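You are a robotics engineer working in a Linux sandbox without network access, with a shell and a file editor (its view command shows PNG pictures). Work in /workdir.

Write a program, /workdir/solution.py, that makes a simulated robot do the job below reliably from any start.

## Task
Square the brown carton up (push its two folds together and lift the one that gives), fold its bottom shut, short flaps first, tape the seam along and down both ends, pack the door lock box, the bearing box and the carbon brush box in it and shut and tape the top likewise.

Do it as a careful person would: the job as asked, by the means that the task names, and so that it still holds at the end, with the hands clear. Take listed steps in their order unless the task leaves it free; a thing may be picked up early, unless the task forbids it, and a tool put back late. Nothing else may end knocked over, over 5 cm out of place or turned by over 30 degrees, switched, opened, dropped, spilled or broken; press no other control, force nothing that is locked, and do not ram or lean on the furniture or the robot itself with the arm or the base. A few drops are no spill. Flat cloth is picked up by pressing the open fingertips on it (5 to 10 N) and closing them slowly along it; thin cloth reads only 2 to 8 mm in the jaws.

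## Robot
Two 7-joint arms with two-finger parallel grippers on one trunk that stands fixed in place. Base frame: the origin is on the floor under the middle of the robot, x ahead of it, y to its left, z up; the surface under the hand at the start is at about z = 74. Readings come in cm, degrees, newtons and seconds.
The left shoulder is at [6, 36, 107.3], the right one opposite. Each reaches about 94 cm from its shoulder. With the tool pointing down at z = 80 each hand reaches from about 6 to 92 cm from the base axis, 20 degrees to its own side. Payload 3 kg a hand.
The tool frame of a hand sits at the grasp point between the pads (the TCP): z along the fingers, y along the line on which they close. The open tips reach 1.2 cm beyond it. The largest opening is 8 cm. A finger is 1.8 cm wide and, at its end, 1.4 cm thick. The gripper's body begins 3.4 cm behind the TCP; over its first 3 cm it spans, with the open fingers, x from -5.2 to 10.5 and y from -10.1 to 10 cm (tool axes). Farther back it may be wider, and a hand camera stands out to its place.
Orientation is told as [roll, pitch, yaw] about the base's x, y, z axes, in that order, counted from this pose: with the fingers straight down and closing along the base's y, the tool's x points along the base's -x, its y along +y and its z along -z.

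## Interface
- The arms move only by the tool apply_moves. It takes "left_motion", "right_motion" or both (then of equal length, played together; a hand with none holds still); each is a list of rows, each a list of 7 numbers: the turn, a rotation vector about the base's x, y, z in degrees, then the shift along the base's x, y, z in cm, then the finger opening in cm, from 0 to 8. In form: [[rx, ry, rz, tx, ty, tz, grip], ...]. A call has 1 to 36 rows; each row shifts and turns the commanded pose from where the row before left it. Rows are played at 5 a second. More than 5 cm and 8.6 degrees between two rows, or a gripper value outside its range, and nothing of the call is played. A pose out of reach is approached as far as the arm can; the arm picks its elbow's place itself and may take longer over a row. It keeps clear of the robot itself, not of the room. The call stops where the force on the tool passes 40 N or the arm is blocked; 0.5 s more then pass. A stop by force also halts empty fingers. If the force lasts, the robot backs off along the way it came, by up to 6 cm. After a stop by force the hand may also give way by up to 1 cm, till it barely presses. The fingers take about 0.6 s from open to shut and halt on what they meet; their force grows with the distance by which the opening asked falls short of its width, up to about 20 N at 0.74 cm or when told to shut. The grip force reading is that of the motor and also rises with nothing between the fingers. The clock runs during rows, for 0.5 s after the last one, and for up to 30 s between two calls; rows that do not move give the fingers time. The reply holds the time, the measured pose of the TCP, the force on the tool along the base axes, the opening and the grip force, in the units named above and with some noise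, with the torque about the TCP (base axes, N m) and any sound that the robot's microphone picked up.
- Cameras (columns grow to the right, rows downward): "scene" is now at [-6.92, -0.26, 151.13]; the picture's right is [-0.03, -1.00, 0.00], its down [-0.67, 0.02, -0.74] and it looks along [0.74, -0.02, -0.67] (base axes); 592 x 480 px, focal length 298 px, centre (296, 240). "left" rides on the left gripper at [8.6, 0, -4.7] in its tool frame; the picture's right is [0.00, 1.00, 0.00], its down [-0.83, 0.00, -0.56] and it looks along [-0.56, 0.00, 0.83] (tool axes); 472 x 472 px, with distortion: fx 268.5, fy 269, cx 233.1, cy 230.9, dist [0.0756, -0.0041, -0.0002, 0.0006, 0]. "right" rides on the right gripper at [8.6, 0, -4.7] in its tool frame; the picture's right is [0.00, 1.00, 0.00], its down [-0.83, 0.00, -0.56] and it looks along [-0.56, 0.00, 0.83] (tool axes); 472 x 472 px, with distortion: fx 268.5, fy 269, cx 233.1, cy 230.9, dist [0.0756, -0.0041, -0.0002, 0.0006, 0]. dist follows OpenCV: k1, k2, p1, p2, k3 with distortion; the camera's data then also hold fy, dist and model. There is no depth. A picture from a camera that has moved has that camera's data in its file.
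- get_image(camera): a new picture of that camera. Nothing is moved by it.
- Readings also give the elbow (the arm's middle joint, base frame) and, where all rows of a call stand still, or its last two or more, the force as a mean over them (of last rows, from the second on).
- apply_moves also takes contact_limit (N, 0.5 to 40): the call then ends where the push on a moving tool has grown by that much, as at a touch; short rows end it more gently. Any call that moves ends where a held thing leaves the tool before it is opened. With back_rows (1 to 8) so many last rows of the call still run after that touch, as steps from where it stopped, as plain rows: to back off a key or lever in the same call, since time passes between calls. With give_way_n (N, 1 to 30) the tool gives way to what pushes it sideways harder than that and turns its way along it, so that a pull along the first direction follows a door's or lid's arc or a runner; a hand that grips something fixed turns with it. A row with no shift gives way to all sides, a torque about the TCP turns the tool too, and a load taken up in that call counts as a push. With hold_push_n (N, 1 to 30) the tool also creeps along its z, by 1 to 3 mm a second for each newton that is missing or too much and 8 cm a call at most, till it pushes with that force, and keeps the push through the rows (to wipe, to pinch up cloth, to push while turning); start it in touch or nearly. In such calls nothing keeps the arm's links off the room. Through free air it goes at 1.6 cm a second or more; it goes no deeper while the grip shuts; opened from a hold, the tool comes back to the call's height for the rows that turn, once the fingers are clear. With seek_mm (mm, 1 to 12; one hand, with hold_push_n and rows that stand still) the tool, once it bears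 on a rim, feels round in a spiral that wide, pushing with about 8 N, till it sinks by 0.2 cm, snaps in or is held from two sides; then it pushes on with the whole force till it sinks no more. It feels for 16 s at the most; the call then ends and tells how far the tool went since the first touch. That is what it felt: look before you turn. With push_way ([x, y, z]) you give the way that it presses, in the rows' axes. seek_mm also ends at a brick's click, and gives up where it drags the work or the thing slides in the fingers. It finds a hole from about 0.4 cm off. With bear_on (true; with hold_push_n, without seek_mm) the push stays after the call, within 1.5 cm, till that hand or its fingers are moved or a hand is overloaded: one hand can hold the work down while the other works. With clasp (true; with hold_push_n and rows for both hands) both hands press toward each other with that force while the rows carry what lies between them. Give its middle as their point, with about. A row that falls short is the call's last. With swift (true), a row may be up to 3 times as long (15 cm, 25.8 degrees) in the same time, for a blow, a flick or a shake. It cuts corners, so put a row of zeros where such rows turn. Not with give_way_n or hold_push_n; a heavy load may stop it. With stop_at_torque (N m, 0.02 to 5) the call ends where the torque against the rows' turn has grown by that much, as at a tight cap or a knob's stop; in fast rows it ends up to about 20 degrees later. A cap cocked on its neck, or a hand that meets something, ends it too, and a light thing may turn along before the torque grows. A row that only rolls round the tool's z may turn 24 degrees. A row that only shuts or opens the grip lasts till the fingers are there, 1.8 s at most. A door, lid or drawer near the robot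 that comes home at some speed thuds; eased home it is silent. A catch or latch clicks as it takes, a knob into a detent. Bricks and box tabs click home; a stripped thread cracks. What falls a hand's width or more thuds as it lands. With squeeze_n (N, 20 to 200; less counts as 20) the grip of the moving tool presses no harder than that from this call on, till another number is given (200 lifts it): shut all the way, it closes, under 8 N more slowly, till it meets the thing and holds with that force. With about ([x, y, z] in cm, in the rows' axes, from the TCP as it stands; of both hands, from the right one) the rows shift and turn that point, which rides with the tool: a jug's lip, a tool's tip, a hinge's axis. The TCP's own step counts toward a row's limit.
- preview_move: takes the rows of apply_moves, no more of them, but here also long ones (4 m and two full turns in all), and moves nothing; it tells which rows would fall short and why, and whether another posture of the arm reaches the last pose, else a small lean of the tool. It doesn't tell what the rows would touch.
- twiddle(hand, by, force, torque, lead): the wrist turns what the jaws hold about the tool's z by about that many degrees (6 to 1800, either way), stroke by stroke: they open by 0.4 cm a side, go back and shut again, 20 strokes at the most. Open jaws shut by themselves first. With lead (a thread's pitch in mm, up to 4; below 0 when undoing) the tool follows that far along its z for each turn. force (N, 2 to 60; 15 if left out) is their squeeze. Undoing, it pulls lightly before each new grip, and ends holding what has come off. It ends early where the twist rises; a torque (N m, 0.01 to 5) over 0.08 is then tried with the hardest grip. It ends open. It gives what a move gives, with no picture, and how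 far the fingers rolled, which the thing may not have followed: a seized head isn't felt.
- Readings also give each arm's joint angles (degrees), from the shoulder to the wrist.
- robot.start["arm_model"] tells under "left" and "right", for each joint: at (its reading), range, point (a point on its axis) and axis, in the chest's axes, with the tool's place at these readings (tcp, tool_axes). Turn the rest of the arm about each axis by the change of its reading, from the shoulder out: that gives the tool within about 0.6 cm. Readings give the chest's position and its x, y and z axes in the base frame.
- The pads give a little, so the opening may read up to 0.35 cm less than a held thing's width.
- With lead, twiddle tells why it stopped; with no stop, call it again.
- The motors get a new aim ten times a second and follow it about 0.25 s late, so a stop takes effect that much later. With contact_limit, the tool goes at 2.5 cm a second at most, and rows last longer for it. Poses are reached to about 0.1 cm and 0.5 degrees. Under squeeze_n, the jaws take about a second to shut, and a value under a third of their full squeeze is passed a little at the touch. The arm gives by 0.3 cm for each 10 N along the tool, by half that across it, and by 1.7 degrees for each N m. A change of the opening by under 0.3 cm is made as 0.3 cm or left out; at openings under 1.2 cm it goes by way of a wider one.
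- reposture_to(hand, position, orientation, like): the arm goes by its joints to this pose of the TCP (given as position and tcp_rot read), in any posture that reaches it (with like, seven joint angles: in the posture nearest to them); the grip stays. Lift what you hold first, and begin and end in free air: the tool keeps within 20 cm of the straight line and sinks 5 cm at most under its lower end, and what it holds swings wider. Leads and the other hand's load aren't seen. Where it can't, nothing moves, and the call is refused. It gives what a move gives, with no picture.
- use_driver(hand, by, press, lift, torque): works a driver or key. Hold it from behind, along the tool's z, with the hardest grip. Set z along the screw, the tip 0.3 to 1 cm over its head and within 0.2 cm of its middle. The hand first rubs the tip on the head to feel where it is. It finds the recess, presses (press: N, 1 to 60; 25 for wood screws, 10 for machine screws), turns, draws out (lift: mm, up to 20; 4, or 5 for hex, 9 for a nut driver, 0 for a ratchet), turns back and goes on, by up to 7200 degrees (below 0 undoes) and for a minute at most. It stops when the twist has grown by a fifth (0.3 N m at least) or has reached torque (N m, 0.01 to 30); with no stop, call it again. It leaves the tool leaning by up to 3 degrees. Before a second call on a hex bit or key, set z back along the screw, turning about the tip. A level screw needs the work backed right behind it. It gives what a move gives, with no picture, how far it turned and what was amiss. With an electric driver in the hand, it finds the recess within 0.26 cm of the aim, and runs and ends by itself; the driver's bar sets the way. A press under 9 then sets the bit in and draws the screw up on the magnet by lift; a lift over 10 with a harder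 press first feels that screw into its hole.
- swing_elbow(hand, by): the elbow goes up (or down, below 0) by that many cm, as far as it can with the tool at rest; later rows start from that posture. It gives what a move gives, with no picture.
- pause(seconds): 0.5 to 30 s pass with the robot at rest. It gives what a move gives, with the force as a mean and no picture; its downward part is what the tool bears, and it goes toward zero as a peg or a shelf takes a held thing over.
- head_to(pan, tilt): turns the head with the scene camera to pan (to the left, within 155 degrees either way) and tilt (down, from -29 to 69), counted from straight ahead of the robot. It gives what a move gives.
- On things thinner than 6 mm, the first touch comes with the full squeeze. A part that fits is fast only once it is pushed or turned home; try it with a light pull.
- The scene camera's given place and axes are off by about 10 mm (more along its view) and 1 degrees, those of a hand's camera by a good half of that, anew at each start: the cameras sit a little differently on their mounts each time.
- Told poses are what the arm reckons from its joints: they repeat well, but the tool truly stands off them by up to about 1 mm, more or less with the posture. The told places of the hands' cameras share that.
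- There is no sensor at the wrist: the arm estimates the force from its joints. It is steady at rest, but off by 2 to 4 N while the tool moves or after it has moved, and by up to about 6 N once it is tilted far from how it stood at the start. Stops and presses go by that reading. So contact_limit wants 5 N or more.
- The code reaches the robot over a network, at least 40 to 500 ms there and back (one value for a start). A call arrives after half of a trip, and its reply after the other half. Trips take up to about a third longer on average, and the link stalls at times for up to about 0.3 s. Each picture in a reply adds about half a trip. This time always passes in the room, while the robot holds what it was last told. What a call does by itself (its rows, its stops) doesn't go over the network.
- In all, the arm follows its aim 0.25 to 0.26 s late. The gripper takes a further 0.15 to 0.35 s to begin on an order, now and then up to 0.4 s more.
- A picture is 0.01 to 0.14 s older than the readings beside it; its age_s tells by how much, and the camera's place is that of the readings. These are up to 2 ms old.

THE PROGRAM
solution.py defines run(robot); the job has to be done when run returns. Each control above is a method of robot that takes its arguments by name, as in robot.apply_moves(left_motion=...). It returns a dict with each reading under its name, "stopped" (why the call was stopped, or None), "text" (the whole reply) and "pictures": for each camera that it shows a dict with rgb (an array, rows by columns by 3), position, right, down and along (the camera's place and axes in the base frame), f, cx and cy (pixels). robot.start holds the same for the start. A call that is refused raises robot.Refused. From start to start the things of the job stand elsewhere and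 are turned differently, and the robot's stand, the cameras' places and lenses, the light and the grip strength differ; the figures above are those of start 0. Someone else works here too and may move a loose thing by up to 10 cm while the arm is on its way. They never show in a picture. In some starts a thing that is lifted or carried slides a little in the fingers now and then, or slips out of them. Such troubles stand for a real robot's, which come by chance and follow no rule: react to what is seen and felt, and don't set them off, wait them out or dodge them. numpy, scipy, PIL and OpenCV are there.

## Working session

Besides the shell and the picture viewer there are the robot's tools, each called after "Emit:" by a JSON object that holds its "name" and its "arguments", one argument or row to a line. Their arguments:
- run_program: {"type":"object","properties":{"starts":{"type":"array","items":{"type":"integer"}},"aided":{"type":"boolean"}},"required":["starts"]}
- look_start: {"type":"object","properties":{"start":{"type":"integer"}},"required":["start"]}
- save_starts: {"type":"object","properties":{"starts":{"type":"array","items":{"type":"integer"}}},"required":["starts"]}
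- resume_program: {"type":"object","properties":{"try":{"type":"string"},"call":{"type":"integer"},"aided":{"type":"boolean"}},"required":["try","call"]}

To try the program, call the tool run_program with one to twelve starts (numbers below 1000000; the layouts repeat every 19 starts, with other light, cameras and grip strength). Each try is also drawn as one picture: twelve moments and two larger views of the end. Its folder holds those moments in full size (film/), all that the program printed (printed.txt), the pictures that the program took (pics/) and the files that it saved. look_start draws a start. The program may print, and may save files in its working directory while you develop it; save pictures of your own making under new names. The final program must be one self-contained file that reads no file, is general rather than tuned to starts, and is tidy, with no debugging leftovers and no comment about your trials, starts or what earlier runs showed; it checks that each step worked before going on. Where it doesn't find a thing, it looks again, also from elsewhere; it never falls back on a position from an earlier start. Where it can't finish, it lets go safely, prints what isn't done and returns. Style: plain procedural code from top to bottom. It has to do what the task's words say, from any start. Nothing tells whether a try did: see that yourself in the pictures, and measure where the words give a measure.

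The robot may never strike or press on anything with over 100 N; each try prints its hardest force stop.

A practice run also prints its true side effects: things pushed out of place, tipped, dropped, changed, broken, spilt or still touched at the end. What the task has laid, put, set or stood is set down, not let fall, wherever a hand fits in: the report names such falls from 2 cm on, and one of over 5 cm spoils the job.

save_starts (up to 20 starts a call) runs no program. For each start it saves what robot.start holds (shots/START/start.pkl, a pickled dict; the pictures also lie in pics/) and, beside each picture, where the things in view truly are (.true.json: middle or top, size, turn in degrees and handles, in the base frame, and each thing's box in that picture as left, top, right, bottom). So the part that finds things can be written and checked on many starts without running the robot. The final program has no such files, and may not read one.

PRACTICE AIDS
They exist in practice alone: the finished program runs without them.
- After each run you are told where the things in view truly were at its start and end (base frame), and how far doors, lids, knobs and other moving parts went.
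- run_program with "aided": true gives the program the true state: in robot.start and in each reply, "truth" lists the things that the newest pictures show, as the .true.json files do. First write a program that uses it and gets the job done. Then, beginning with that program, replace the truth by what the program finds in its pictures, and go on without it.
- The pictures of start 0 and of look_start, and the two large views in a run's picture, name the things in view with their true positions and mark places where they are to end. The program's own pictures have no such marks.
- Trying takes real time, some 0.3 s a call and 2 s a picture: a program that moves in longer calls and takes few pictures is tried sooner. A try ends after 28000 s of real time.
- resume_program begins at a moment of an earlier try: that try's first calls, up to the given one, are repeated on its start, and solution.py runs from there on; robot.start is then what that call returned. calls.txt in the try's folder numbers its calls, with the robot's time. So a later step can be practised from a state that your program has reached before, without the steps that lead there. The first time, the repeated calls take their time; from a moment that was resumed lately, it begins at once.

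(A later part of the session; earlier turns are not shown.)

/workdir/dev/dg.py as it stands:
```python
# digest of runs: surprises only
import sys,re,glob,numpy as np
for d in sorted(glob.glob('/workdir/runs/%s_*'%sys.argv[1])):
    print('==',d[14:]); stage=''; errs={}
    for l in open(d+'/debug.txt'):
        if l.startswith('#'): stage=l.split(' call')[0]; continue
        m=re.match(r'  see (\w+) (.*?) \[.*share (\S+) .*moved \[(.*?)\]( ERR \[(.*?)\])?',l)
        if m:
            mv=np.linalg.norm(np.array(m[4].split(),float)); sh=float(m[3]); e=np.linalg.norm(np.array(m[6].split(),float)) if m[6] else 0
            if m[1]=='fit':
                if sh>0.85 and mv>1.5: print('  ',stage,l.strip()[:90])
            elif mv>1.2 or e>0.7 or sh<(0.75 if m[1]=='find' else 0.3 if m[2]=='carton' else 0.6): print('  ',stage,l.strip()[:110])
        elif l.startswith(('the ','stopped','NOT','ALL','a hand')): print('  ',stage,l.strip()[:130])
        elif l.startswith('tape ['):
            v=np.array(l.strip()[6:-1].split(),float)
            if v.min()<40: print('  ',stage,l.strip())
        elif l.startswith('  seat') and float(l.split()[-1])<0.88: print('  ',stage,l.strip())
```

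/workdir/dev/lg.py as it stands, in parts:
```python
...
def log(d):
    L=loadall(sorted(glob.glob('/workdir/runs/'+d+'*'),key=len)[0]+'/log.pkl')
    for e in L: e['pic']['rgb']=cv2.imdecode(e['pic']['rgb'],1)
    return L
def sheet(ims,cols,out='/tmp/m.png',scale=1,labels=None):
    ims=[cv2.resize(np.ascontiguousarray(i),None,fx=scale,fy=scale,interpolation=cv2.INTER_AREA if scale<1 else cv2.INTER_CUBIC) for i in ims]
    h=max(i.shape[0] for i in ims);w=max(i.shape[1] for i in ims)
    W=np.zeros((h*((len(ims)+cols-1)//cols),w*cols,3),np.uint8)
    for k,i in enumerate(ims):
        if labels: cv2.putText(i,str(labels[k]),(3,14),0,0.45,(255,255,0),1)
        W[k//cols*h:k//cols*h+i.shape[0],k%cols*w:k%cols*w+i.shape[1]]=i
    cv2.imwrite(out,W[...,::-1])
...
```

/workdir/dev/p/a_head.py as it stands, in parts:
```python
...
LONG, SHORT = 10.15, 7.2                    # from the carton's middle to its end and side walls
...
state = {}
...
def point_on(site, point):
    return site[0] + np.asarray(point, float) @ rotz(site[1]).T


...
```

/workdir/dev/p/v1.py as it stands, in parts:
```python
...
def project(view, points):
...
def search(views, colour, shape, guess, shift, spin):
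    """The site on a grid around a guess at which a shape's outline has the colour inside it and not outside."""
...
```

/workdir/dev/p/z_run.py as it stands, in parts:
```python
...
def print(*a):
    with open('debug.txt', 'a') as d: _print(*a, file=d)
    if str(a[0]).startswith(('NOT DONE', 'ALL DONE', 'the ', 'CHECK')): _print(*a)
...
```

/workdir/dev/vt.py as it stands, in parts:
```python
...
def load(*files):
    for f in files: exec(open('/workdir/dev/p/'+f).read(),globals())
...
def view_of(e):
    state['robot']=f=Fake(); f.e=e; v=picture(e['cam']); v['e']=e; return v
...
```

Emit:
{"name": "run_program", "arguments": {
  "starts": [46,47,48,49,50,52,53,54],
  "aided": true
}}

```text
start 46: the program ran to its end; ended at 823 s after 341 calls; force stops 0; side effects: none; picture: runs/041_start46/film.png
truly, at the start (base frame, cm): brown carton middle [64.2, -8.7, 74.2], turned -100.0 degrees; door lock box middle [59.4, 23.7, 76.0], turned -119.0 degrees; brown carton inside top [59.8, -7.9, 81.3], turned -100.0 degrees; bearing box middle [82.6, 18.4, 75.0], turned 117.0 degrees; carbon brush box middle [72.6, 14.9, 75.3], turned 25.0 degrees; brown carton back wall middle [61.8, -22.4, 75.1], turned to 178.0 degrees (shut 90.0, open 0.0); brown carton back bottom flap middle [53.3, -21.0, 75.1], turned to 0.0 degrees (shut 90.0, open 0.0); brown carton back top flap middle [70.3, -23.9, 75.1], turned to 0.0 degrees (shut 90.0, open 0.0); brown carton left wall middle [64.7, -5.7, 74.8], turned to 2.0 degrees (shut 90.0, open 0.0); brown carton front bottom flap middle [55.7, -7.2, 74.2], turned to 0.0 degrees (shut 90.0, open 0.0); brown carton left bottom flap middle [56.6, -4.3, 74.8], turned to 0.0 degrees (shut 90.0, open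 0.0); brown carton front top flap middle [72.7, -10.1, 74.2], turned to 0.0 degrees (shut 90.0, open 0.0); brown carton left top flap middle [72.8, -7.1, 74.8], turned to 0.0 degrees (shut 90.0, open 0.0)
truly, at the end (base frame, cm): brown carton middle [64.0, 1.3, 79.2], turned -1.0 degrees
truly, parts that move: brown carton back wall turns from 90 (shut) to 0 (open) degrees: 178 at the start, 45 to 178 on the way, 92.7 at the end; brown carton back bottom flap turns from 90 (shut) to 0 (open) degrees: 0 at the start, -1.4 to 90.4 on the way, 90 at the end; brown carton back top flap turns from 90 (shut) to 0 (open) degrees: 0 at the start, -99.5 to 90.3 on the way, 90.2 at the end; brown carton left wall turns from 90 (shut) to 0 (open) degrees: 2 at the start, 2 to 135 on the way, 87.3 at the end; brown carton front bottom flap turns from 90 (shut) to 0 (open) degrees: 0 at the start, -1.4 to 90.3 on the way, 90 at the end; brown carton left bottom flap turns from 90 (shut) to 0 (open) degrees: 0 at the start, 0 to 169.4 on the way, 89.7 at the end; brown carton front top flap turns from 90 (shut) to 0 (open) degrees: 0 at the start, -97.2 to 90.4 on the way, 90.3 at the end; brown carton left top flap turns from 90 (shut) to 0 (open) degrees: 0 at the start, -99.8 to 167.3 on the way, 90 at the end
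ALL DONE 822.7

start 47: the program ran to its end; ended at 919 s after 360 calls; force stops 0; side effects: none; picture: runs/041_start47/film.png
truly, at the start (base frame, cm): brown carton middle [68.9, -8.8, 74.2], turned -98.0 degrees; door lock box middle [67.8, 23.6, 76.0], turned 27.0 degrees; brown carton inside top [64.5, -8.2, 81.3], turned -98.0 degrees; bearing box middle [79.7, 5.9, 75.0], turned 174.0 degrees; carbon brush box middle [67.4, 11.9, 75.3], turned -132.0 degrees; brown carton back bottom flap middle [58.5, -21.6, 75.1], turned to 0.0 degrees (shut 90.0, open 0.0); brown carton back wall middle [67.1, -22.7, 75.1], turned to 178.0 degrees (shut 90.0, open 0.0); brown carton front bottom flap middle [60.4, -7.7, 74.2], turned to 0.0 degrees (shut 90.0, open 0.0); brown carton left bottom flap middle [61.2, -4.8, 74.8], turned to 0.0 degrees (shut 90.0, open 0.0); brown carton left wall middle [69.3, -5.8, 74.8], turned to 2.0 degrees (shut 90.0, open 0.0); brown carton back top flap middle [75.6, -23.8, 75.1], turned to 0.0 degrees (shut 90.0, open 0.0); brown carton front top flap middle [77.5, -10.0, 74.2], turned to 0.0 degrees (shut 90.0, open 0.0); brown carton left top flap middle [77.5, -6.9, 74.8], turned to 0.0 degrees (shut 90.0, open 0.0)
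truly, at the end (base frame, cm): brown carton middle [64.2, 0.9, 79.2], turned -2.0 degrees
truly, parts that move: brown carton back bottom flap turns from 90 (shut) to 0 (open) degrees: 0 at the start, 0 to 90.3 on the way, 90.1 at the end; brown carton back wall turns from 90 (shut) to 0 (open) degrees: 178 at the start, 45 to 178 on the way, 92.7 at the end; brown carton front bottom flap turns from 90 (shut) to 0 (open) degrees: 0 at the start, -0.2 to 90.3 on the way, 90.1 at the end; brown carton left bottom flap turns from 90 (shut) to 0 (open) degrees: 0 at the start, 0 to 167.8 on the way, 89.7 at the end; brown carton left wall turns from 90 (shut) to 0 (open) degrees: 2 at the start, 2 to 135 on the way, 87.3 at the end; brown carton back top flap turns from 90 (shut) to 0 (open) degrees: 0 at the start, -98.9 to 90.4 on the way, 90.1 at the end; brown carton front top flap turns from 90 (shut) to 0 (open) degrees: 0 at the start, -97.4 to 90.3 on the way, 90.3 at the end; brown carton left top flap turns from 90 (shut) to 0 (open) degrees: 0 at the start, -99.9 to 168.1 on the way, 90 at the end
ALL DONE 918.5

start 48: the program ran to its end; ended at 779 s after 349 calls; force stops 0; side effects: none; picture: runs/041_start48/film.png
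truly, at the start (base frame, cm): brown carton middle [71.9, -15.2, 74.2], turned -78.0 degrees; door lock box middle [76.0, 19.3, 76.0], turned -92.0 degrees; brown carton inside top [67.5, -16.1, 81.3], turned -78.0 degrees; bearing box middle [75.4, 6.1, 75.0], turned 15.0 degrees; carbon brush box middle [86.0, 3.8, 75.3], turned 80.0 degrees; brown carton back bottom flap middle [66.3, -30.7, 75.1], turned to 0.0 degrees (shut 90.0, open 0.0); brown carton front bottom flap middle [63.4, -17.0, 74.2], turned to 0.0 degrees (shut 90.0, open 0.0); brown carton left bottom flap middle [63.2, -13.9, 74.8], turned to 0.0 degrees (shut 90.0, open 0.0); brown carton back wall middle [74.7, -28.9, 75.1], turned to 178.0 degrees (shut 90.0, open 0.0); brown carton left wall middle [71.3, -12.3, 74.8], turned to 2.0 degrees (shut 90.0, open 0.0)
truly, at the end (base frame, cm): brown carton middle [63.7, 1.3, 79.2], turned -1.0 degrees
truly, parts that move: brown carton back bottom flap turns from 90 (shut) to 0 (open) degrees: 0 at the start, 0 to 90.4 on the way, 90.1 at the end; brown carton front bottom flap turns from 90 (shut) to 0 (open) degrees: 0 at the start, 0 to 90.3 on the way, 90.1 at the end; brown carton left bottom flap turns from 90 (shut) to 0 (open) degrees: 0 at the start, 0 to 167.8 on the way, 89.7 at the end; brown carton back wall turns from 90 (shut) to 0 (open) degrees: 178 at the start, 45 to 178 on the way, 92.7 at the end; brown carton left wall turns from 90 (shut) to 0 (open) degrees: 2 at the start, 2 to 135 on the way, 87.3 at the end; brown carton back top flap turns from 90 (shut) to 0 (open) degrees: 0 at the start, -101.4 to 90.3 on the way, 90.2 at the end; brown carton front top flap turns from 90 (shut) to 0 (open) degrees: 0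 at the start, -97.4 to 90.4 on the way, 90.3 at the end; brown carton left top flap turns from 90 (shut) to 0 (open) degrees: 0 at the start, -102.3 to 167.7 on the way, 90 at the end
ALL DONE 779.0

start 49: the program ran to its end; ended at 719 s after 329 calls; force stops 0; side effects: none; picture: runs/041_start49/film.png
truly, at the start (base frame, cm): brown carton middle [67.9, -20.1, 74.2], turned -48.0 degrees; door lock box middle [59.2, 9.2, 76.0], turned -82.0 degrees; brown carton inside top [64.6, -23.1, 81.3], turned -48.0 degrees; bearing box middle [76.4, 11.0, 75.0], turned 64.0 degrees; carbon brush box middle [65.0, 22.1, 75.3], turned -9.0 degrees; brown carton front bottom flap middle [61.5, -25.9, 74.2], turned to 0.0 degrees (shut 90.0, open 0.0); brown carton left bottom flap middle [59.8, -23.4, 74.8], turned to 0.0 degrees (shut 90.0, open 0.0); brown carton back bottom flap middle [71.0, -36.3, 75.1], turned to 0.0 degrees (shut 90.0, open 0.0); brown carton left wall middle [65.9, -17.9, 74.8], turned to 2.0 degrees (shut 90.0, open 0.0); brown carton back wall middle [77.4, -30.4, 75.1], turned to 178.0 degrees (shut 90.0, open 0.0); brown carton left top flap middle [72.0, -12.3, 74.8], turned to 0.0 degrees (shut 90.0, open 0.0); brown carton front top flap middle [74.3, -14.3, 74.2], turned to 0.0 degrees (shut 90.0, open 0.0); brown carton back top flap middle [83.7, -24.6, 75.1], turned to 0.0 degrees (shut 90.0, open 0.0); red tape gun middle [79.9, -57.8, 76.9], turned 18.0 degrees
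truly, at the end (base frame, cm): brown carton middle [64.1, -2.5, 79.2], turned 0.0 degrees; brown carton back top flap middle [64.5, -13.3, 84.3], turned to 90.2 degrees (shut 90.0, open 0.0); brown carton left top flap middle [57.7, -9.6, 83.9], turned to 90.0 degrees (shut 90.0, open 0.0)
truly, parts that move: brown carton front bottom flap turns from 90 (shut) to 0 (open) degrees: 0 at the start, 0 to 90.3 on the way, 90 at the end; brown carton left bottom flap turns from 90 (shut) to 0 (open) degrees: 0 at the start, 0 to 167 on the way, 89.7 at the end; brown carton back bottom flap turns from 90 (shut) to 0 (open) degrees: 0 at the start, 0 to 90.4 on the way, 90 at the end; brown carton left wall turns from 90 (shut) to 0 (open) degrees: 2 at the start, 2 to 135 on the way, 88.2 at the end; brown carton back wall turns from 90 (shut) to 0 (open) degrees: 178 at the start, 45 to 178 on the way, 91.8 at the end; brown carton left top flap turns from 90 (shut) to 0 (open) degrees: 0 at the start, -99.9 to 166 on the way, 90 at the end; brown carton front top flap turns from 90 (shut) to 0 (open) degrees: 0 at the start, -100.9 to 90.4 on the way, 90.3 at the end; brown carton back top flap turns from 90 (shut) to 0 (open) degrees: 0 at the start, -97 to 90.3 on the way, 90.2 at the end
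ALL DONE 719.4

start 50: the program ran to its end; ended at 771 s after 329 calls; force stops 0; side effects: none; picture: runs/041_start50/film.png
truly, at the start (base frame, cm): brown carton middle [70.3, -5.8, 74.2], turned -105.0 degrees; door lock box middle [78.6, 14.2, 76.0], turned -178.0 degrees; brown carton inside top [65.9, -4.6, 81.3], turned -105.0 degrees; bearing box middle [71.2, 21.2, 75.0], turned -96.0 degrees; carbon brush box middle [71.3, 34.7, 75.3], turned 18.0 degrees; brown carton back bottom flap middle [58.3, -17.0, 75.1], turned to 0.0 degrees (shut 90.0, open 0.0); brown carton back wall middle [66.6, -19.3, 75.1], turned to 178.0 degrees (shut 90.0, open 0.0); brown carton front bottom flap middle [61.9, -3.5, 74.2], turned to 0.0 degrees (shut 90.0, open 0.0); brown carton back top flap middle [75.0, -21.5, 75.1], turned to 0.0 degrees (shut 90.0, open 0.0); brown carton left bottom flap middle [63.1, -0.7, 74.8], turned to 0.0 degrees (shut 90.0, open 0.0); brown carton left wall middle [71.0, -2.8, 74.8], turned to 2.0 degrees (shut 90.0, open 0.0); brown carton front top flap middle [78.6, -8.0, 74.2], turned to 0.0 degrees (shut 90.0, open 0.0); brown carton left top flap middle [79.0, -5.0, 74.8], turned to 0.0 degrees (shut 90.0, open 0.0); red tape gun middle [72.9, -44.6, 76.9], turned 10.0 degrees
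truly, at the end (base frame, cm): brown carton middle [63.9, 4.3, 79.2], turned 0.0 degrees; red tape gun middle [72.4, -44.4, 76.9], turned 9.0 degrees
truly, parts that move: brown carton back bottom flap turns from 90 (shut) to 0 (open) degrees: 0 at the start, 0 to 90.4 on the way, 90 at the end; brown carton back wall turns from 90 (shut) to 0 (open) degrees: 178 at the start, 45 to 178 on the way, 91.9 at the end; brown carton front bottom flap turns from 90 (shut) to 0 (open) degrees: 0 at the start, -0.2 to 90.3 on the way, 90 at the end; brown carton back top flap turns from 90 (shut) to 0 (open) degrees: 0 at the start, -100.7 to 90.4 on the way, 90.2 at the end; brown carton left bottom flap turns from 90 (shut) to 0 (open) degrees: 0 at the start, 0 to 167.9 on the way, 89.7 at the end; brown carton left wall turns from 90 (shut) to 0 (open) degrees: 2 at the start, 2 to 135 on the way, 88.1 at the end; brown carton front top flap turns from 90 (shut) to 0 (open) degrees: 0 at the start, -97 to 90.4 on the way, 90.3 at the end; brown carton left top flap turns from 90 (shut) to 0 (open) degrees: 0 at the start, -99.4 to 170.2 on the way, 90.1 at the end
ALL DONE 770.7

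start 52: the program ran to its end; ended at 828 s after 374 calls; force stops 0; side effects: none; picture: runs/041_start52/film.png
truly, at the start (base frame, cm): brown carton middle [69.6, -15.4, 74.2], turned -66.0 degrees; door lock box middle [80.2, 3.8, 76.0], turned 89.0 degrees; brown carton inside top [65.6, -17.3, 81.3], turned -66.0 degrees; bearing box middle [55.7, 16.5, 75.0], turned 96.0 degrees; carbon brush box middle [65.2, 5.6, 75.3], turned -100.0 degrees; brown carton front bottom flap middle [61.7, -19.0, 74.2], turned to 0.0 degrees (shut 90.0, open 0.0); brown carton left bottom flap middle [60.9, -16.1, 74.8], turned to 0.0 degrees (shut 90.0, open 0.0); brown carton back bottom flap middle [67.5, -31.7, 75.1], turned to 0.0 degrees (shut 90.0, open 0.0); brown carton left wall middle [68.4, -12.7, 74.8], turned to 2.0 degrees (shut 90.0, open 0.0); brown carton back wall middle [75.4, -28.2, 75.1], turned to 178.0 degrees (shut 90.0, open 0.0); brown carton left top flap middle [75.9, -9.3, 74.8], turned to 0.0 degrees (shut 90.0, open 0.0); brown carton front top flap middle [77.5, -11.9, 74.2], turned to 0.0 degrees (shut 90.0, open 0.0); brown carton back top flap middle [83.2, -24.7, 75.1], turned to 0.0 degrees (shut 90.0, open 0.0)
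truly, at the end (base frame, cm): brown carton middle [63.4, -2.8, 79.2], turned 1.0 degrees; brown carton back top flap middle [64.2, -13.6, 84.3], turned to 90.2 degrees (shut 90.0, open 0.0); brown carton left top flap middle [57.2, -10.0, 83.9], turned to 90.0 degrees (shut 90.0, open 0.0); brown carton back wall middle [64.2, -17.2, 79.2], turned to 92.3 degrees (shut 90.0, open 0.0)
truly, parts that move: brown carton front bottom flap turns from 90 (shut) to 0 (open) degrees: 0 at the start, 0 to 90.3 on the way, 90.1 at the end; brown carton left bottom flap turns from 90 (shut) to 0 (open) degrees: 0 at the start, 0 to 167.8 on the way, 89.7 at the end; brown carton back bottom flap turns from 90 (shut) to 0 (open) degrees: 0 at the start, 0 to 90.3 on the way, 90.1 at the end; brown carton left wall turns from 90 (shut) to 0 (open) degrees: 2 at the start, 2 to 135 on the way, 87.7 at the end; brown carton back wall turns from 90 (shut) to 0 (open) degrees: 178 at the start, 45 to 178 on the way, 92.3 at the end; brown carton left top flap turns from 90 (shut) to 0 (open) degrees: 0 at the start, -102.7 to 167.7 on the way, 90 at the end; brown carton front top flap turns from 90 (shut) to 0 (open) degrees: 0 at the start, -96.5 to 90.3 on the way, 90.3 at the end; brown carton back top flap turns from 90 (shut) to 0 (open) degrees: 0 at the start, -102.3 to 90.4 on the way, 90.2 at the end
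ALL DONE 828.1

start 53: the program ran to its end; ended at 767 s after 358 calls; force stops 0; side effects: none; picture: runs/041_start53/film.png
truly, at the start (base frame, cm): brown carton middle [72.9, -14.0, 74.2], turned -118.0 degrees; door lock box middle [78.6, 14.5, 76.0], turned -93.0 degrees; brown carton inside top [68.9, -11.9, 81.3], turned -118.0 degrees; bearing box middle [56.9, 5.0, 75.0], turned -28.0 degrees; carbon brush box middle [73.2, 26.8, 75.3], turned -133.0 degrees; brown carton back bottom flap middle [58.7, -22.3, 75.1], turned to 0.0 degrees (shut 90.0, open 0.0); brown carton left bottom flap middle [67.0, -7.5, 74.8], turned to 0.0 degrees (shut 90.0, open 0.0); brown carton back wall middle [66.4, -26.3, 75.1], turned to 178.0 degrees (shut 90.0, open 0.0); brown carton front bottom flap middle [65.2, -9.9, 74.2], turned to 0.0 degrees (shut 90.0, open 0.0); brown carton left wall middle [74.3, -11.3, 74.8], turned to 2.0 degrees (shut 90.0, open 0.0); brown carton back top flap middle [74.0, -30.4, 75.1], turned to 0.0 degrees (shut 90.0, open 0.0); brown carton left top flap middle [81.6, -15.1, 74.8], turned to 0.0 degrees (shut 90.0, open 0.0); brown carton front top flap middle [80.5, -18.0, 74.2], turned to 0.0 degrees (shut 90.0, open 0.0)
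truly, at the end (base frame, cm): brown carton middle [63.2, 0.7, 79.2], turned 3.0 degrees
truly, parts that move: brown carton back bottom flap turns from 90 (shut) to 0 (open) degrees: 0 at the start, 0 to 90.4 on the way, 90 at the end; brown carton left bottom flap turns from 90 (shut) to 0 (open) degrees: 0 at the start, 0 to 166.2 on the way, 89.7 at the end; brown carton back wall turns from 90 (shut) to 0 (open) degrees: 178 at the start, 45 to 178 on the way, 92.1 at the end; brown carton front bottom flap turns from 90 (shut) to 0 (open) degrees: 0 at the start, -0.5 to 90.3 on the way, 90 at the end; brown carton left wall turns from 90 (shut) to 0 (open) degrees: 2 at the start, 2 to 135 on the way, 87.9 at the end; brown carton back top flap turns from 90 (shut) to 0 (open) degrees: 0 at the start, -99.2 to 90.3 on the way, 90.2 at the end; brown carton left top flap turns from 90 (shut) to 0 (open) degrees: 0 at the start, -98.7 to 166.1 on the way, 90 at the end; brown carton front top flap turns from 90 (shut) to 0 (open) degrees: 0 at the start, -96.9 to 90.4 on the way, 90.3 at the end
ALL DONE 766.9

start 54: the program ran to its end; ended at 798 s after 342 calls; force stops 0; side effects: none; picture: runs/041_start54/film.png
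truly, at the start (base frame, cm): brown carton middle [69.6, -18.4, 74.2], turned -51.0 degrees; door lock box middle [62.8, -0.8, 76.0], turned -179.0 degrees; brown carton inside top [66.2, -21.3, 81.3], turned -51.0 degrees; bearing box middle [73.0, -0.2, 75.0], turned 3.0 degrees; carbon brush box middle [67.3, 14.2, 75.3], turned -37.0 degrees; brown carton front bottom flap middle [63.0, -23.9, 74.2], turned to 0.0 degrees (shut 90.0, open 0.0); brown carton left bottom flap middle [61.3, -21.3, 74.8], turned to 0.0 degrees (shut 90.0, open 0.0); brown carton back bottom flap middle [71.9, -34.7, 75.1], turned to 0.0 degrees (shut 90.0, open 0.0); brown carton left wall middle [67.7, -16.1, 74.8], turned to 2.0 degrees (shut 90.0, open 0.0); brown carton back wall middle [78.5, -29.2, 75.1], turned to 178.0 degrees (shut 90.0, open 0.0); brown carton left top flap middle [74.1, -10.9, 74.8], turned to 0.0 degrees (shut 90.0, open 0.0); brown carton front top flap middle [76.3, -12.9, 74.2], turned to 0.0 degrees (shut 90.0, open 0.0); brown carton back top flap middle [85.2, -23.7, 75.1], turned to 0.0 degrees (shut 90.0, open 0.0)
truly, at the end (base frame, cm): brown carton middle [64.1, -1.9, 79.2], turned -4.0 degrees; brown carton back top flap middle [64.0, -12.7, 84.3], turned to 90.2 degrees (shut 90.0, open 0.0)
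truly, parts that move: brown carton front bottom flap turns from 90 (shut) to 0 (open) degrees: 0 at the start, -0.2 to 90.3 on the way, 90.1 at the end; brown carton left bottom flap turns from 90 (shut) to 0 (open) degrees: 0 at the start, 0 to 164.8 on the way, 89.7 at the end; brown carton back bottom flap turns from 90 (shut) to 0 (open) degrees: 0 at the start, 0 to 90.4 on the way, 90 at the end; brown carton left wall turns from 90 (shut) to 0 (open) degrees: 2 at the start, 2 to 135 on the way, 87.3 at the end; brown carton back wall turns from 90 (shut) to 0 (open) degrees: 178 at the start, 45 to 178 on the way, 92.7 at the end; brown carton left top flap turns from 90 (shut) to 0 (open) degrees: 0 at the start, -98.1 to 166.8 on the way, 90 at the end; brown carton front top flap turns from 90 (shut) to 0 (open) degrees: 0 at the start, -102.1 to 90.4 on the way, 90.3 at the end; brown carton back top flap turns from 90 (shut) to 0 (open) degrees: 0 at the start, -97.4 to 90.3 on the way, 90.2 at the end
ALL DONE 797.6
```

```bash
cd /workdir/dev; python dg.py 041 | cut -c1-140 | grep -v 'ALL DONE'; cd ../runs; for s in 46 47 49 50; do awk '/^# 10/,0' 041_start$s/debug.txt | awk '/^in t/{f=1;next} /^cut/{f=0} f&&/^      c/{printf "%s %s/ ", $(14), $19 $20 $21}END{print ""}'; done
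```

```text
== 041_start46
   # 1 make room see find door lock box [58.8 23.9] 61.0 share 0.58 [] moved [-0.6  0.1] ERR [-0.62  0.17] -0.0
   # 1 make room see find door lock box [56.4 23.2] 60.6 share 0.45 [] moved [-3.  -0.6] ERR [-3.02 -0.54] -0.4
   # 1 make room see find carbon brush box [72.  14.9] 34.8 share 0.41 [] moved [-0.7  0. ] ERR [-0.64 -0.  ] 9.8
   # 1 make room see find carbon brush box [70.5 15.1] 24.1 share 0.39 [] moved [-2.2  0.3] ERR [-2.12  0.25] -0.9
   # 1 make room see find bearing box [81.4 18.1] -84.0 share 0.25 [] moved [-1.2 -0.3] ERR [-1.17 -0.34] -21.0
   # 1 make room see find bearing box [81.4 18.1] -84.0 share 0.25 [] moved [-1.2 -0.3] ERR [-1.17 -0.34] -21.0
   # 8 pack the boxes see find door lock box [55.6 27.9] 90.2 share 0.69 [] moved [-0.7 -0.1] ERR [-0.74 -0.02] 0.2
   # 8 pack the boxes see find door lock box [53.7 27.1] 89.7 share 0.39 [] moved [-2.5 -0.9] ERR [-2.57 -0.8 ] -0.3
   # 8 pack the boxes see find bearing box [64.8 26.1] -88.5 share 0.58 [] moved [-1.5  0.1] ERR [-1.53 -0.13] 0.5
   # 8 pack the boxes see find bearing box [64.8 26.1] -88.5 share 0.58 [] moved [-1.5  0.1] ERR [-1.53 -0.13] 0.5
   # 8 pack the boxes see find carbon brush box [57.1 39. ] -12.3 share 0.29 [] moved [-0.1 -0. ] ERR [-0.18 -0.1 ] -12.3
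   # 8 pack the boxes see find carbon brush box [54.9 39. ] 92.8 share 0.60 [] moved [-2.4  0. ] ERR [-2.45 -0.06] 2.8
== 041_start47
   # 1 make room see find door lock box [67.3 23.7] 33.6 share 0.47 [] moved [-0.6  0.1] ERR [-0.48  0.06] 6.6
   # 1 make room see find door lock box [65.3 24.1] 26.5 share 0.35 [] moved [-2.6  0.5] ERR [-2.53  0.54] -0.5
   # 1 make room see find carbon brush box [66.8 12.4] 47.2 share 0.64 [] moved [-0.5  0.4] ERR [-0.55  0.46] -0.8
   # 1 make room see find carbon brush box [65.3 11.8] 26.6 share 0.37 [] moved [-2.  -0.2] ERR [-2.06 -0.11] -21.4
   # 1 make room see find bearing box [78.1  6.1] 84.4 share 0.51 [] moved [-1.5  0.3] ERR [-1.61  0.21] 0.4
   # 1 make room see find bearing box [78.1  6.1] 84.4 share 0.51 [] moved [-1.5  0.3] ERR [-1.61  0.21] 0.4
   # 1 make room see find bearing box [75.3  7.2] 84.5 share 0.48 [] moved [-0.6 -0.2] ERR [-1.63  0.35] 0.5
   # 1 make room see find bearing box [75.3  7.2] 84.5 share 0.48 [] moved [-0.6 -0.2] ERR [-1.63  0.35] 0.5
   # 8 pack the boxes see find door lock box [55.5 27.7] 90.1 share 0.56 [] moved [-0.7 -0.3] ERR [-0.66  0.03] 0.1
   # 8 pack the boxes see find door lock box [54.2 29. ] 124.2 share 0.15 [] moved [-2.1  1. ] ERR [-2.03  1.29] 34.2
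   # 8 pack the boxes see find bearing box [72.7 26.1] -89.3 share 0.61 [] moved [-1.6  0.1] ERR [-1.61  0.07] 0.7
   # 8 pack the boxes see find bearing box [72.7 26.1] -89.3 share 0.61 [] moved [-1.6  0.1] ERR [-1.61  0.07] 0.7
   # 8 pack the boxes see find carbon brush box [64.5 26.9] 89.7 share 0.55 [] moved [-0.7 -0.1] ERR [-0.77  0.  ] -1.3
   # 8 pack the boxes see find carbon brush box [63.6 28.2] 118.6 share 0.24 [] moved [-1.6  1.2] ERR [-1.69  1.34] 27.6
   # 8 pack the boxes see find carbon brush box [58.2 30.4] 88.3 share 0.99 [] moved [-7.   3.5] ERR [-0.03  0.01] -0.7
   # 8 pack the boxes see find carbon brush box [58.1 30.4] 101.2 share 0.32 [] moved [-7.1  3.5] ERR [-0.08 -0.03] 12.2
   # 8 pack the boxes see find carbon brush box [57.5 29.2] 88.0 share 0.65 [] moved [-7.7  2.3] ERR [-0.69 -1.25] -1.0
== 041_start48
   # 1 make room see find door lock box [75.3 19.6] 88.2 share 0.69 [] moved [-0.6  0.1] ERR [-0.71  0.28] 0.2
   # 1 make room see find door lock box [73.6 21.2] 87.2 share 0.44 [] moved [-2.3  1.8] ERR [-2.36  1.93] -0.8
   # 1 make room see find bearing box [74.2  7.3] 82.0 share 0.33 [] moved [-1.  1.] ERR [-1.16  1.16] -23.0
   # 1 make room see find bearing box [74.2  7.3] 82.0 share 0.33 [] moved [-1.  1.] ERR [-1.16  1.16] -23.0
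   # 1 make room see find carbon brush box [85.4  4.2] 79.0 share 0.89 [] moved [-0.7  0.3] ERR [-0.62  0.43] -1.0
   # 1 make room see find carbon brush box [85.7  6. ] 79.6 share 0.42 [] moved [-0.4  2.1] ERR [-0.34  2.15] -0.4
   # 1 make room see find carbon brush box [76.6  7.8] 79.7 share 0.77 [] moved [ 0.4 -0.2] ERR [-0.64  0.42] -0.3
   # 1 make room see find carbon brush box [75.6  9.3] 112.1 share 0.32 [] moved [-0.5  1.3] ERR [-1.6   1.91] 32.1
   # 7 bend the top flaps out see fit carton [63.6 -4.4] 0.2 share 0.89 [-1  0 -3 -2 -2] moved [-0.1  1.5] ERR [-0.23  0
   # 8 pack the boxes see find door lock box [55.3 28.2] 90.3 share 0.70 [] moved [-0.7  0.2] ERR [-0.75  0.26] 0.3
   # 8 pack the boxes see find door lock box [53.5 29.7] 89.3 share 0.45 [] moved [-2.5  1.7] ERR [-2.47  1.77] -0.7
   # 8 pack the boxes see find bearing box [65.3 26.3] 73.4 share 0.33 [] moved [-0.7  0.3] ERR [-0.67  0.28] -16.6
   # 8 pack the boxes see find bearing box [65.3 26.3] 73.4 share 0.33 [] moved [-0.7  0.3] ERR [-0.67  0.28] -16.6
   # 8 pack the boxes see find carbon brush box [66.9 35.2] 12.6 share 0.25 [] moved [-0.1  0.2] ERR [-0.18  0.14] 12.6
   # 8 pack the boxes see find carbon brush box [66.3 35.5] 94.0 share 0.40 [] moved [-0.7  0.5] ERR [-0.78  0.39] 4.0
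== 041_start49
   # 1 make room see find bearing box [76.3 11.1] 64.8 share 0.52 [] moved [-0.2  0.2] ERR [-0.09  0.1 ] 0.8
   # 1 make room see find bearing box [76.3 11.1] 64.8 share 0.52 [] moved [-0.2  0.2] ERR [-0.09  0.1 ] 0.8
   # 1 make room see find door lock box [58.6  9.1] -81.2 share 0.58 [] moved [-0.6 -0.2] ERR [-0.6  -0.06] 0.8
   # 1 make room see find door lock box [57.2  9.4] -81.5 share 0.45 [] moved [-2.   0.1] ERR [-2.03  0.17] 0.5
   # 8 pack the boxes see find door lock box [75.8 24.3] 89.8 share 0.39 [] moved [-0.4  0.1] ERR [-0.5   0.01] -0.2
   # 8 pack the boxes see find door lock box [73.3 26.2] 179.7 share 0.36 [] moved [-2.9  2. ] ERR [-2.97  1.94] -0.3
   # 8 pack the boxes see find bearing box [55.5 29.4] 71.6 share 0.36 [] moved [-0.7  0.1] ERR [-0.86 -0.04] -19.4
   # 8 pack the boxes see find bearing box [55.5 29.4] 71.6 share 0.36 [] moved [-0.7  0.1] ERR [-0.86 -0.04] -19.4
   # 8 pack the boxes see find carbon brush box [65. 22.] -23.1 share 0.26 [] moved [-0.1 -0.1] ERR [-0.04 -0.06] -14.1
   # 8 pack the boxes see find carbon brush box [64.4 22. ] 76.1 share 0.42 [] moved [-0.6 -0.1] ERR [-0.57 -0.1 ] -4.9
== 041_start50
   # 1 make room see find bearing box [71.2 21.4] 84.8 share 0.45 [] moved [-0.1  0.1] ERR [-0.01  0.18] 0.8
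   # 1 make room see find bearing box [71.2 21.4] 84.8 share 0.45 [] moved [-0.1  0.1] ERR [-0.01  0.18] 0.8
   # 1 make room see find door lock box [78.5 14.2] 9.3 share 0.40 [] moved [-0.2  0. ] ERR [-0.12 -0.03] 7.3
   # 1 make room see find door lock box [76.7 15. ] 3.1 share 0.62 [] moved [-2.1  0.9] ERR [-1.94  0.78] 1.1
   # 8 pack the boxes see find door lock box [55.5 41. ] 89.7 share 0.54 [] moved [-0.5  0.2] ERR [-0.63  0.07] -0.3
   # 8 pack the boxes see find door lock box [53.8 41.8] 89.8 share 0.42 [] moved [-2.2  1.1] ERR [-2.34  0.9 ] -0.2
   # 8 pack the boxes seat door lock box 0.278 0.861
   # 8 pack the boxes see find bearing box [55.3 29. ] 68.7 share 0.36 [] moved [-0.7  0.3] ERR [-0.8   0.12] -22.3
   # 8 pack the boxes see find bearing box [55.3 29. ] 68.7 share 0.36 [] moved [-0.7  0.3] ERR [-0.8   0.12] -22.3
   # 8 pack the boxes see find carbon brush box [70.9 34.7] 29.0 share 0.33 [] moved [-0.6 -0.2] ERR [-0.35 -0.05] 11.0
   # 8 pack the boxes see find carbon brush box [70.2 35. ] 27.1 share 0.56 [] moved [-1.3  0.2] ERR [-1.06  0.33] 9.1
== 041_start52
   # 1 make room see find bearing box [54.5 16.5] -126.1 share 0.23 [] moved [-1.1  0.2] ERR [-1.2   0.02] -42.1
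   # 1 make room see find bearing box [54.5 16.5] -126.1 share 0.23 [] moved [-1.1  0.2] ERR [-1.2   0.02] -42.1
   # 1 make room see find carbon brush box [64.5  5.7] 79.5 share 0.47 [] moved [-0.7  0.2] ERR [-0.71  0.09] -0.5
   # 1 make room see find carbon brush box [64.2  7.1] 60.8 share 0.30 [] moved [-1.   1.7] ERR [-0.98  1.54] -19.2
   # 1 make room see find door lock box [79.6  3.8] -91.0 share 0.64 [] moved [-0.6  0.1] ERR [-0.59 -0.05] -0.0
   # 1 make room see find door lock box [76.2  6.6] -3.0 share 0.41 [] moved [-4.   2.9] ERR [-3.97  2.83] -2.0
   # 1 make room see find door lock box [75.6  5.5] -92.1 share 0.66 [] moved [ 0.4 -0.3] ERR [-0.63  0.02] -0.1
   # 1 make room see find door lock box [73.2  5.6] -91.6 share 0.41 [] moved [-2.  -0.2] ERR [-3.01  0.15] 0.4
   # 8 pack the boxes see find door lock box [73.3 24.2] 90.4 share 0.66 [] moved [-0.7 -0. ] ERR [-0.66 -0.16] 0.4
   # 8 pack the boxes see find door lock box [71.7 23.5] 90.7 share 0.38 [] moved [-2.3 -0.7] ERR [-2.3  -0.89] 0.7
   # 8 pack the boxes see find door lock box [77.9 17.2] 87.3 share 1.00 [] moved [ 3.9 -7. ] ERR [ 0.02 -0.25] 0.3
   # 8 pack the boxes see find door lock box [77.3 17.4] 86.9 share 0.63 [] moved [ 3.4 -6.8] ERR [-0.55 -0.11] -0.1
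   # 8 pack the boxes see find door lock box [74.8 20. ] 87.3 share 0.37 [] moved [ 0.8 -4.2] ERR [-3.1   2.54] 0.3
   # 8 pack the boxes see find bearing box [55.9 22.3] -90.9 share 0.56 [] moved [-0.1  0. ] ERR [-0.12 -0.03] -0.9
   # 8 pack the boxes see find bearing box [55.9 22.3] -90.9 share 0.56 [] moved [-0.1  0. ] ERR [-0.12 -0.03] -0.9
   # 8 pack the boxes see find carbon brush box [64.2 23.3] 90.7 share 0.62 [] moved [-0.8  0. ] ERR [-0.72 -0.15] 0.7
   # 8 pack the boxes see find carbon brush box [63.4 24.7] 111.2 share 0.20 [] moved [-1.6  1.5] ERR [-1.45  1.34] 21.2
== 041_start53
   # 1 make room see find carbon brush box [72.5 27.2] 47.4 share 0.50 [] moved [-0.7  0.4] ERR [-0.7   0.44] 0.4
   # 1 make room see find carbon brush box [71.8 27.8] 47.3 share 0.37 [] moved [-1.5  1. ] ERR [-1.44  1.02] 0.3
   # 1 make room see find door lock box [78.  14.7] 86.1 share 0.64 [] moved [-0.6  0.1] ERR [-0.62  0.15] -0.9
   # 1 make room see find door lock box [75.6 16.6] 86.4 share 0.45 [] moved [-2.9  2.1] ERR [-3.01  2.09] -0.6
   # 1 make room see find bearing box [56.6  5.2] 61.4 share 0.46 [] moved [-0.2 -0. ] ERR [-0.28  0.18] -0.6
   # 1 make room see find bearing box [56.6  5.2] 61.4 share 0.46 [] moved [-0.2 -0. ] ERR [-0.28  0.18] -0.6
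   # 2 square the carton up see find carton [65.5 -6.8] -7.3 share 1.00 [] moved [ 1.5 -0.8]
   # 8 pack the boxes see find door lock box [55.3 36. ] 90.0 share 0.52 [] moved [-0.7 -0. ] ERR [-0.74  0.07] -0.0
   # 8 pack the boxes see find door lock box [53.4 35.1] 90.0 share 0.44 [] moved [-2.6 -0.9] ERR [-2.65 -0.79] -0.0
   # 8 pack the boxes see find bearing box [65.7 33.1] 87.3 share 0.48 [] moved [-0.3  0.1] ERR [-0.36 -0.05] -2.7
   # 8 pack the boxes see find bearing box [65.7 33.1] 87.3 share 0.48 [] moved [-0.3  0.1] ERR [-0.36 -0.05] -2.7
   # 8 pack the boxes see find carbon brush box [56.9 25. ] 11.3 share 0.35 [] moved [-0.1 -0. ] ERR [-0.24  0.08] 11.3
   # 8 pack the boxes see find carbon brush box [56.5 25.1] 91.2 share 0.55 [] moved [-0.5  0.1] ERR [-0.65  0.19] 1.2
== 041_start54
   # 1 make room see find carbon brush box [67.2 14.3] -49.1 share 0.39 [] moved [-0.2  0. ] ERR [-0.14  0.07] -12.1
   # 1 make room see find carbon brush box [65.3 15.6] -129.4 share 0.54 [] moved [-2.   1.3] ERR [-1.99  1.38] -2.4
   # 1 make room see find bearing box [72.   0.5] -103.6 share 0.27 [] moved [-0.9  0.9] ERR [-0.97  0.74] -16.6
   # 1 make room see find bearing box [72.   0.5] -103.6 share 0.27 [] moved [-0.9  0.9] ERR [-0.97  0.74] -16.6
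   # 1 make room see find door lock box [62.4 -0.6] 8.5 share 0.44 [] moved [-0.5  0.2] ERR [-0.33  0.17] 7.5
   # 1 make room see find door lock box [61.8  0.5] 1.4 share 0.49 [] moved [-1.   1.3] ERR [-0.89  1.3 ] 0.4
   # 8 pack the boxes see find door lock box [77.  22.2] 9.1 share 0.39 [] moved [-0.2 -0. ] ERR [-0.25  0.1 ] 9.1
   # 8 pack the boxes see find door lock box [76.5 22.2] -90.6 share 0.56 [] moved [-0.7 -0. ] ERR [-0.77  0.14] -0.6
   # 8 pack the boxes see find bearing box [65.6 29.2] 76.4 share 0.33 [] moved [-0.6 -0.1] ERR [-0.65 -0.13] -12.6
   # 8 pack the boxes see find bearing box [65.6 29.2] 76.4 share 0.33 [] moved [-0.6 -0.1] ERR [-0.65 -0.13] -12.6
   # 8 pack the boxes see find carbon brush box [57.  21.2] 11.7 share 0.35 [] moved [-0.2 -0.1] ERR [-0.17  0.07] 12.7
   # 8 pack the boxes see find carbon brush box [54.8 21.3] 91.7 share 0.49 [] moved [-2.5  0. ] ERR [-2.45  0.18] 2.7
r -3,-6]w2.24/ r -3,-6]w2.24/ r -3,-6]w2.24/ r -2,-6]w2.24/ r -2,-6]w2.28/ r -2,-6]w2.28/ r -2,-8]w2.24/ 
r -1,0]w2.27/ r -2,1]w2.3/ r -2,2]w2.3/ r 0,3]w2.3/ r -1,1]w2.3/ r -2,0]w2.3/ r 0,-2]w2.3/ r -1,-1]w2.3/ r 0,8]w2.42/ 
r 5,-1]w2.21/ r 6,-2]w2.21/ r 6,-1]w2.23/ r 6,-2]w2.23/ r 4,-1]w2.23/ r 6,-2]w2.23/ r 4,-5]w2.23/ 
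r 3,-4]w2.21/ r 2,-3]w2.21/ r 3,-3]w2.21/ r 2,-3]w2.21/ r 2,-3]w2.21/ r 3,-3]w2.21/ r 2,-4]w2.21/ 
```

```bash
cd /workdir/dev; python - <<'E'
s=open('dg.py').read()
s=s.replace("    for l in open(d+'/debug.txt'):\n","""    lines=[]
    sh=lambda l:float(re.search(r'share (\\S+)',l)[1])
    for l in open(d+'/debug.txt'):
        if l.startswith(('  see find','  see fit')) and lines and lines[-1][:9]==l[:9]:
            if sh(l)>sh(lines[-1]): lines[-1]=l
        else: lines.append(l)
    for l in lines:
""").replace("    sh=lambda l:","    shr=lambda l:").replace("sh(l)>sh(lines[-1])","shr(l)>shr(lines[-1])").replace("'NOT','ALL',","'NOT',").replace("print('==',d[14:]);","print('==',d[14:],open(d+'/debug.txt').read()[-15:].strip());").replace("mv>1.2","mv>1.8").replace("mv>1.5","mv>2")
open('dg.py','w').write(s)
E
python dg.py 041 | cut -c1-130; cd ../runs; for s in 46 47 48 49 50 52 53 54; do for st in 5 10; do awk "/^# $st /,/^tape/" 041_start$s/debug.txt | awk '/^in t/{f=1;next} /^cut/{f=0} f&&/^      c/{sub(/.*w[0-9.]+ /,""); gsub(/ /,""); printf "%s/", $0}END{printf "    "}'; done; echo; done
```

```text
== 041_start46 ALL DONE 822.7
== 041_start47 ALL DONE 918.5
   # 8 pack the boxes see find carbon brush box [58.2 30.4] 88.3 share 0.99 [] moved [-7.   3.5] ERR [-0.03  0.01] -0.7
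== 041_start48 ALL DONE 779.0
== 041_start49 ALL DONE 719.4
== 041_start50 ALL DONE 770.7
   # 8 pack the boxes seat door lock box 0.278 0.861
== 041_start52 ALL DONE 828.1
   # 8 pack the boxes see find door lock box [77.9 17.2] 87.3 share 1.00 [] moved [ 3.9 -7. ] ERR [ 0.02 -0.25] 0.3
== 041_start53 ALL DONE 766.9
== 041_start54 ALL DONE 797.6
/rip/////snap/    /rip//snap,rip/rip//snap/    
/rip////////    //rip/snap,rip//rip////    
//rip/////snap/    //rip//snap,rip/rip/snap/    
//rip/////snap/    //rip/snap,rip//rip/snap/    
//rip/////snap/    //rip//snap,rip/rip/snap/    
rip//rip/////snap/    //rip//snap,rip/rip/snap/    
//rip/////snap/    //rip//snap,rip//rip/snap/    
//rip/////snap/    //rip/snap,rip//rip/snap/    
```

```bash
cd /workdir/dev; cat > wall.py <<'E'
import vt,sys,glob; from vt import *
vt.load('a_head.py','v1.py'); globals().update(vars(vt))
ims=[];lab=[]
for d in sys.argv[1:]:
    for e in log(d):
        if e['tag'].startswith('picture tape_holds') or e['tag'].startswith('tape_holds'):
            state.update(e['state']); v=view_of(e); rim=state['form'][0]
            ys,zs=np.arange(5,-5,-1/18),np.arange(-10.8,1,1/18)[::-1]
            P=point_on(state['carton'],np.stack(np.broadcast_arrays(-LONG-0.18,ys[None],rim+0.2+zs[:,None]),-1))
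            uv=project(v,P).astype(np.float32); im=cv2.remap(v['rgb'],uv[...,0],uv[...,1],cv2.INTER_CUBIC)
            im=np.clip(im*(130/np.median(im[...,0])),0,255).astype(np.uint8)
            for k in range(11): im[18+18*k,:12 if k%5==0 else 6]=255
            ims.append(im);lab.append(d[9:]+' %d'%rim)
sheet(ims,8,labels=lab)
E
python wall.py 041_start{46,47,48,49,50,52,53,54}
```

```text
(no output)
```

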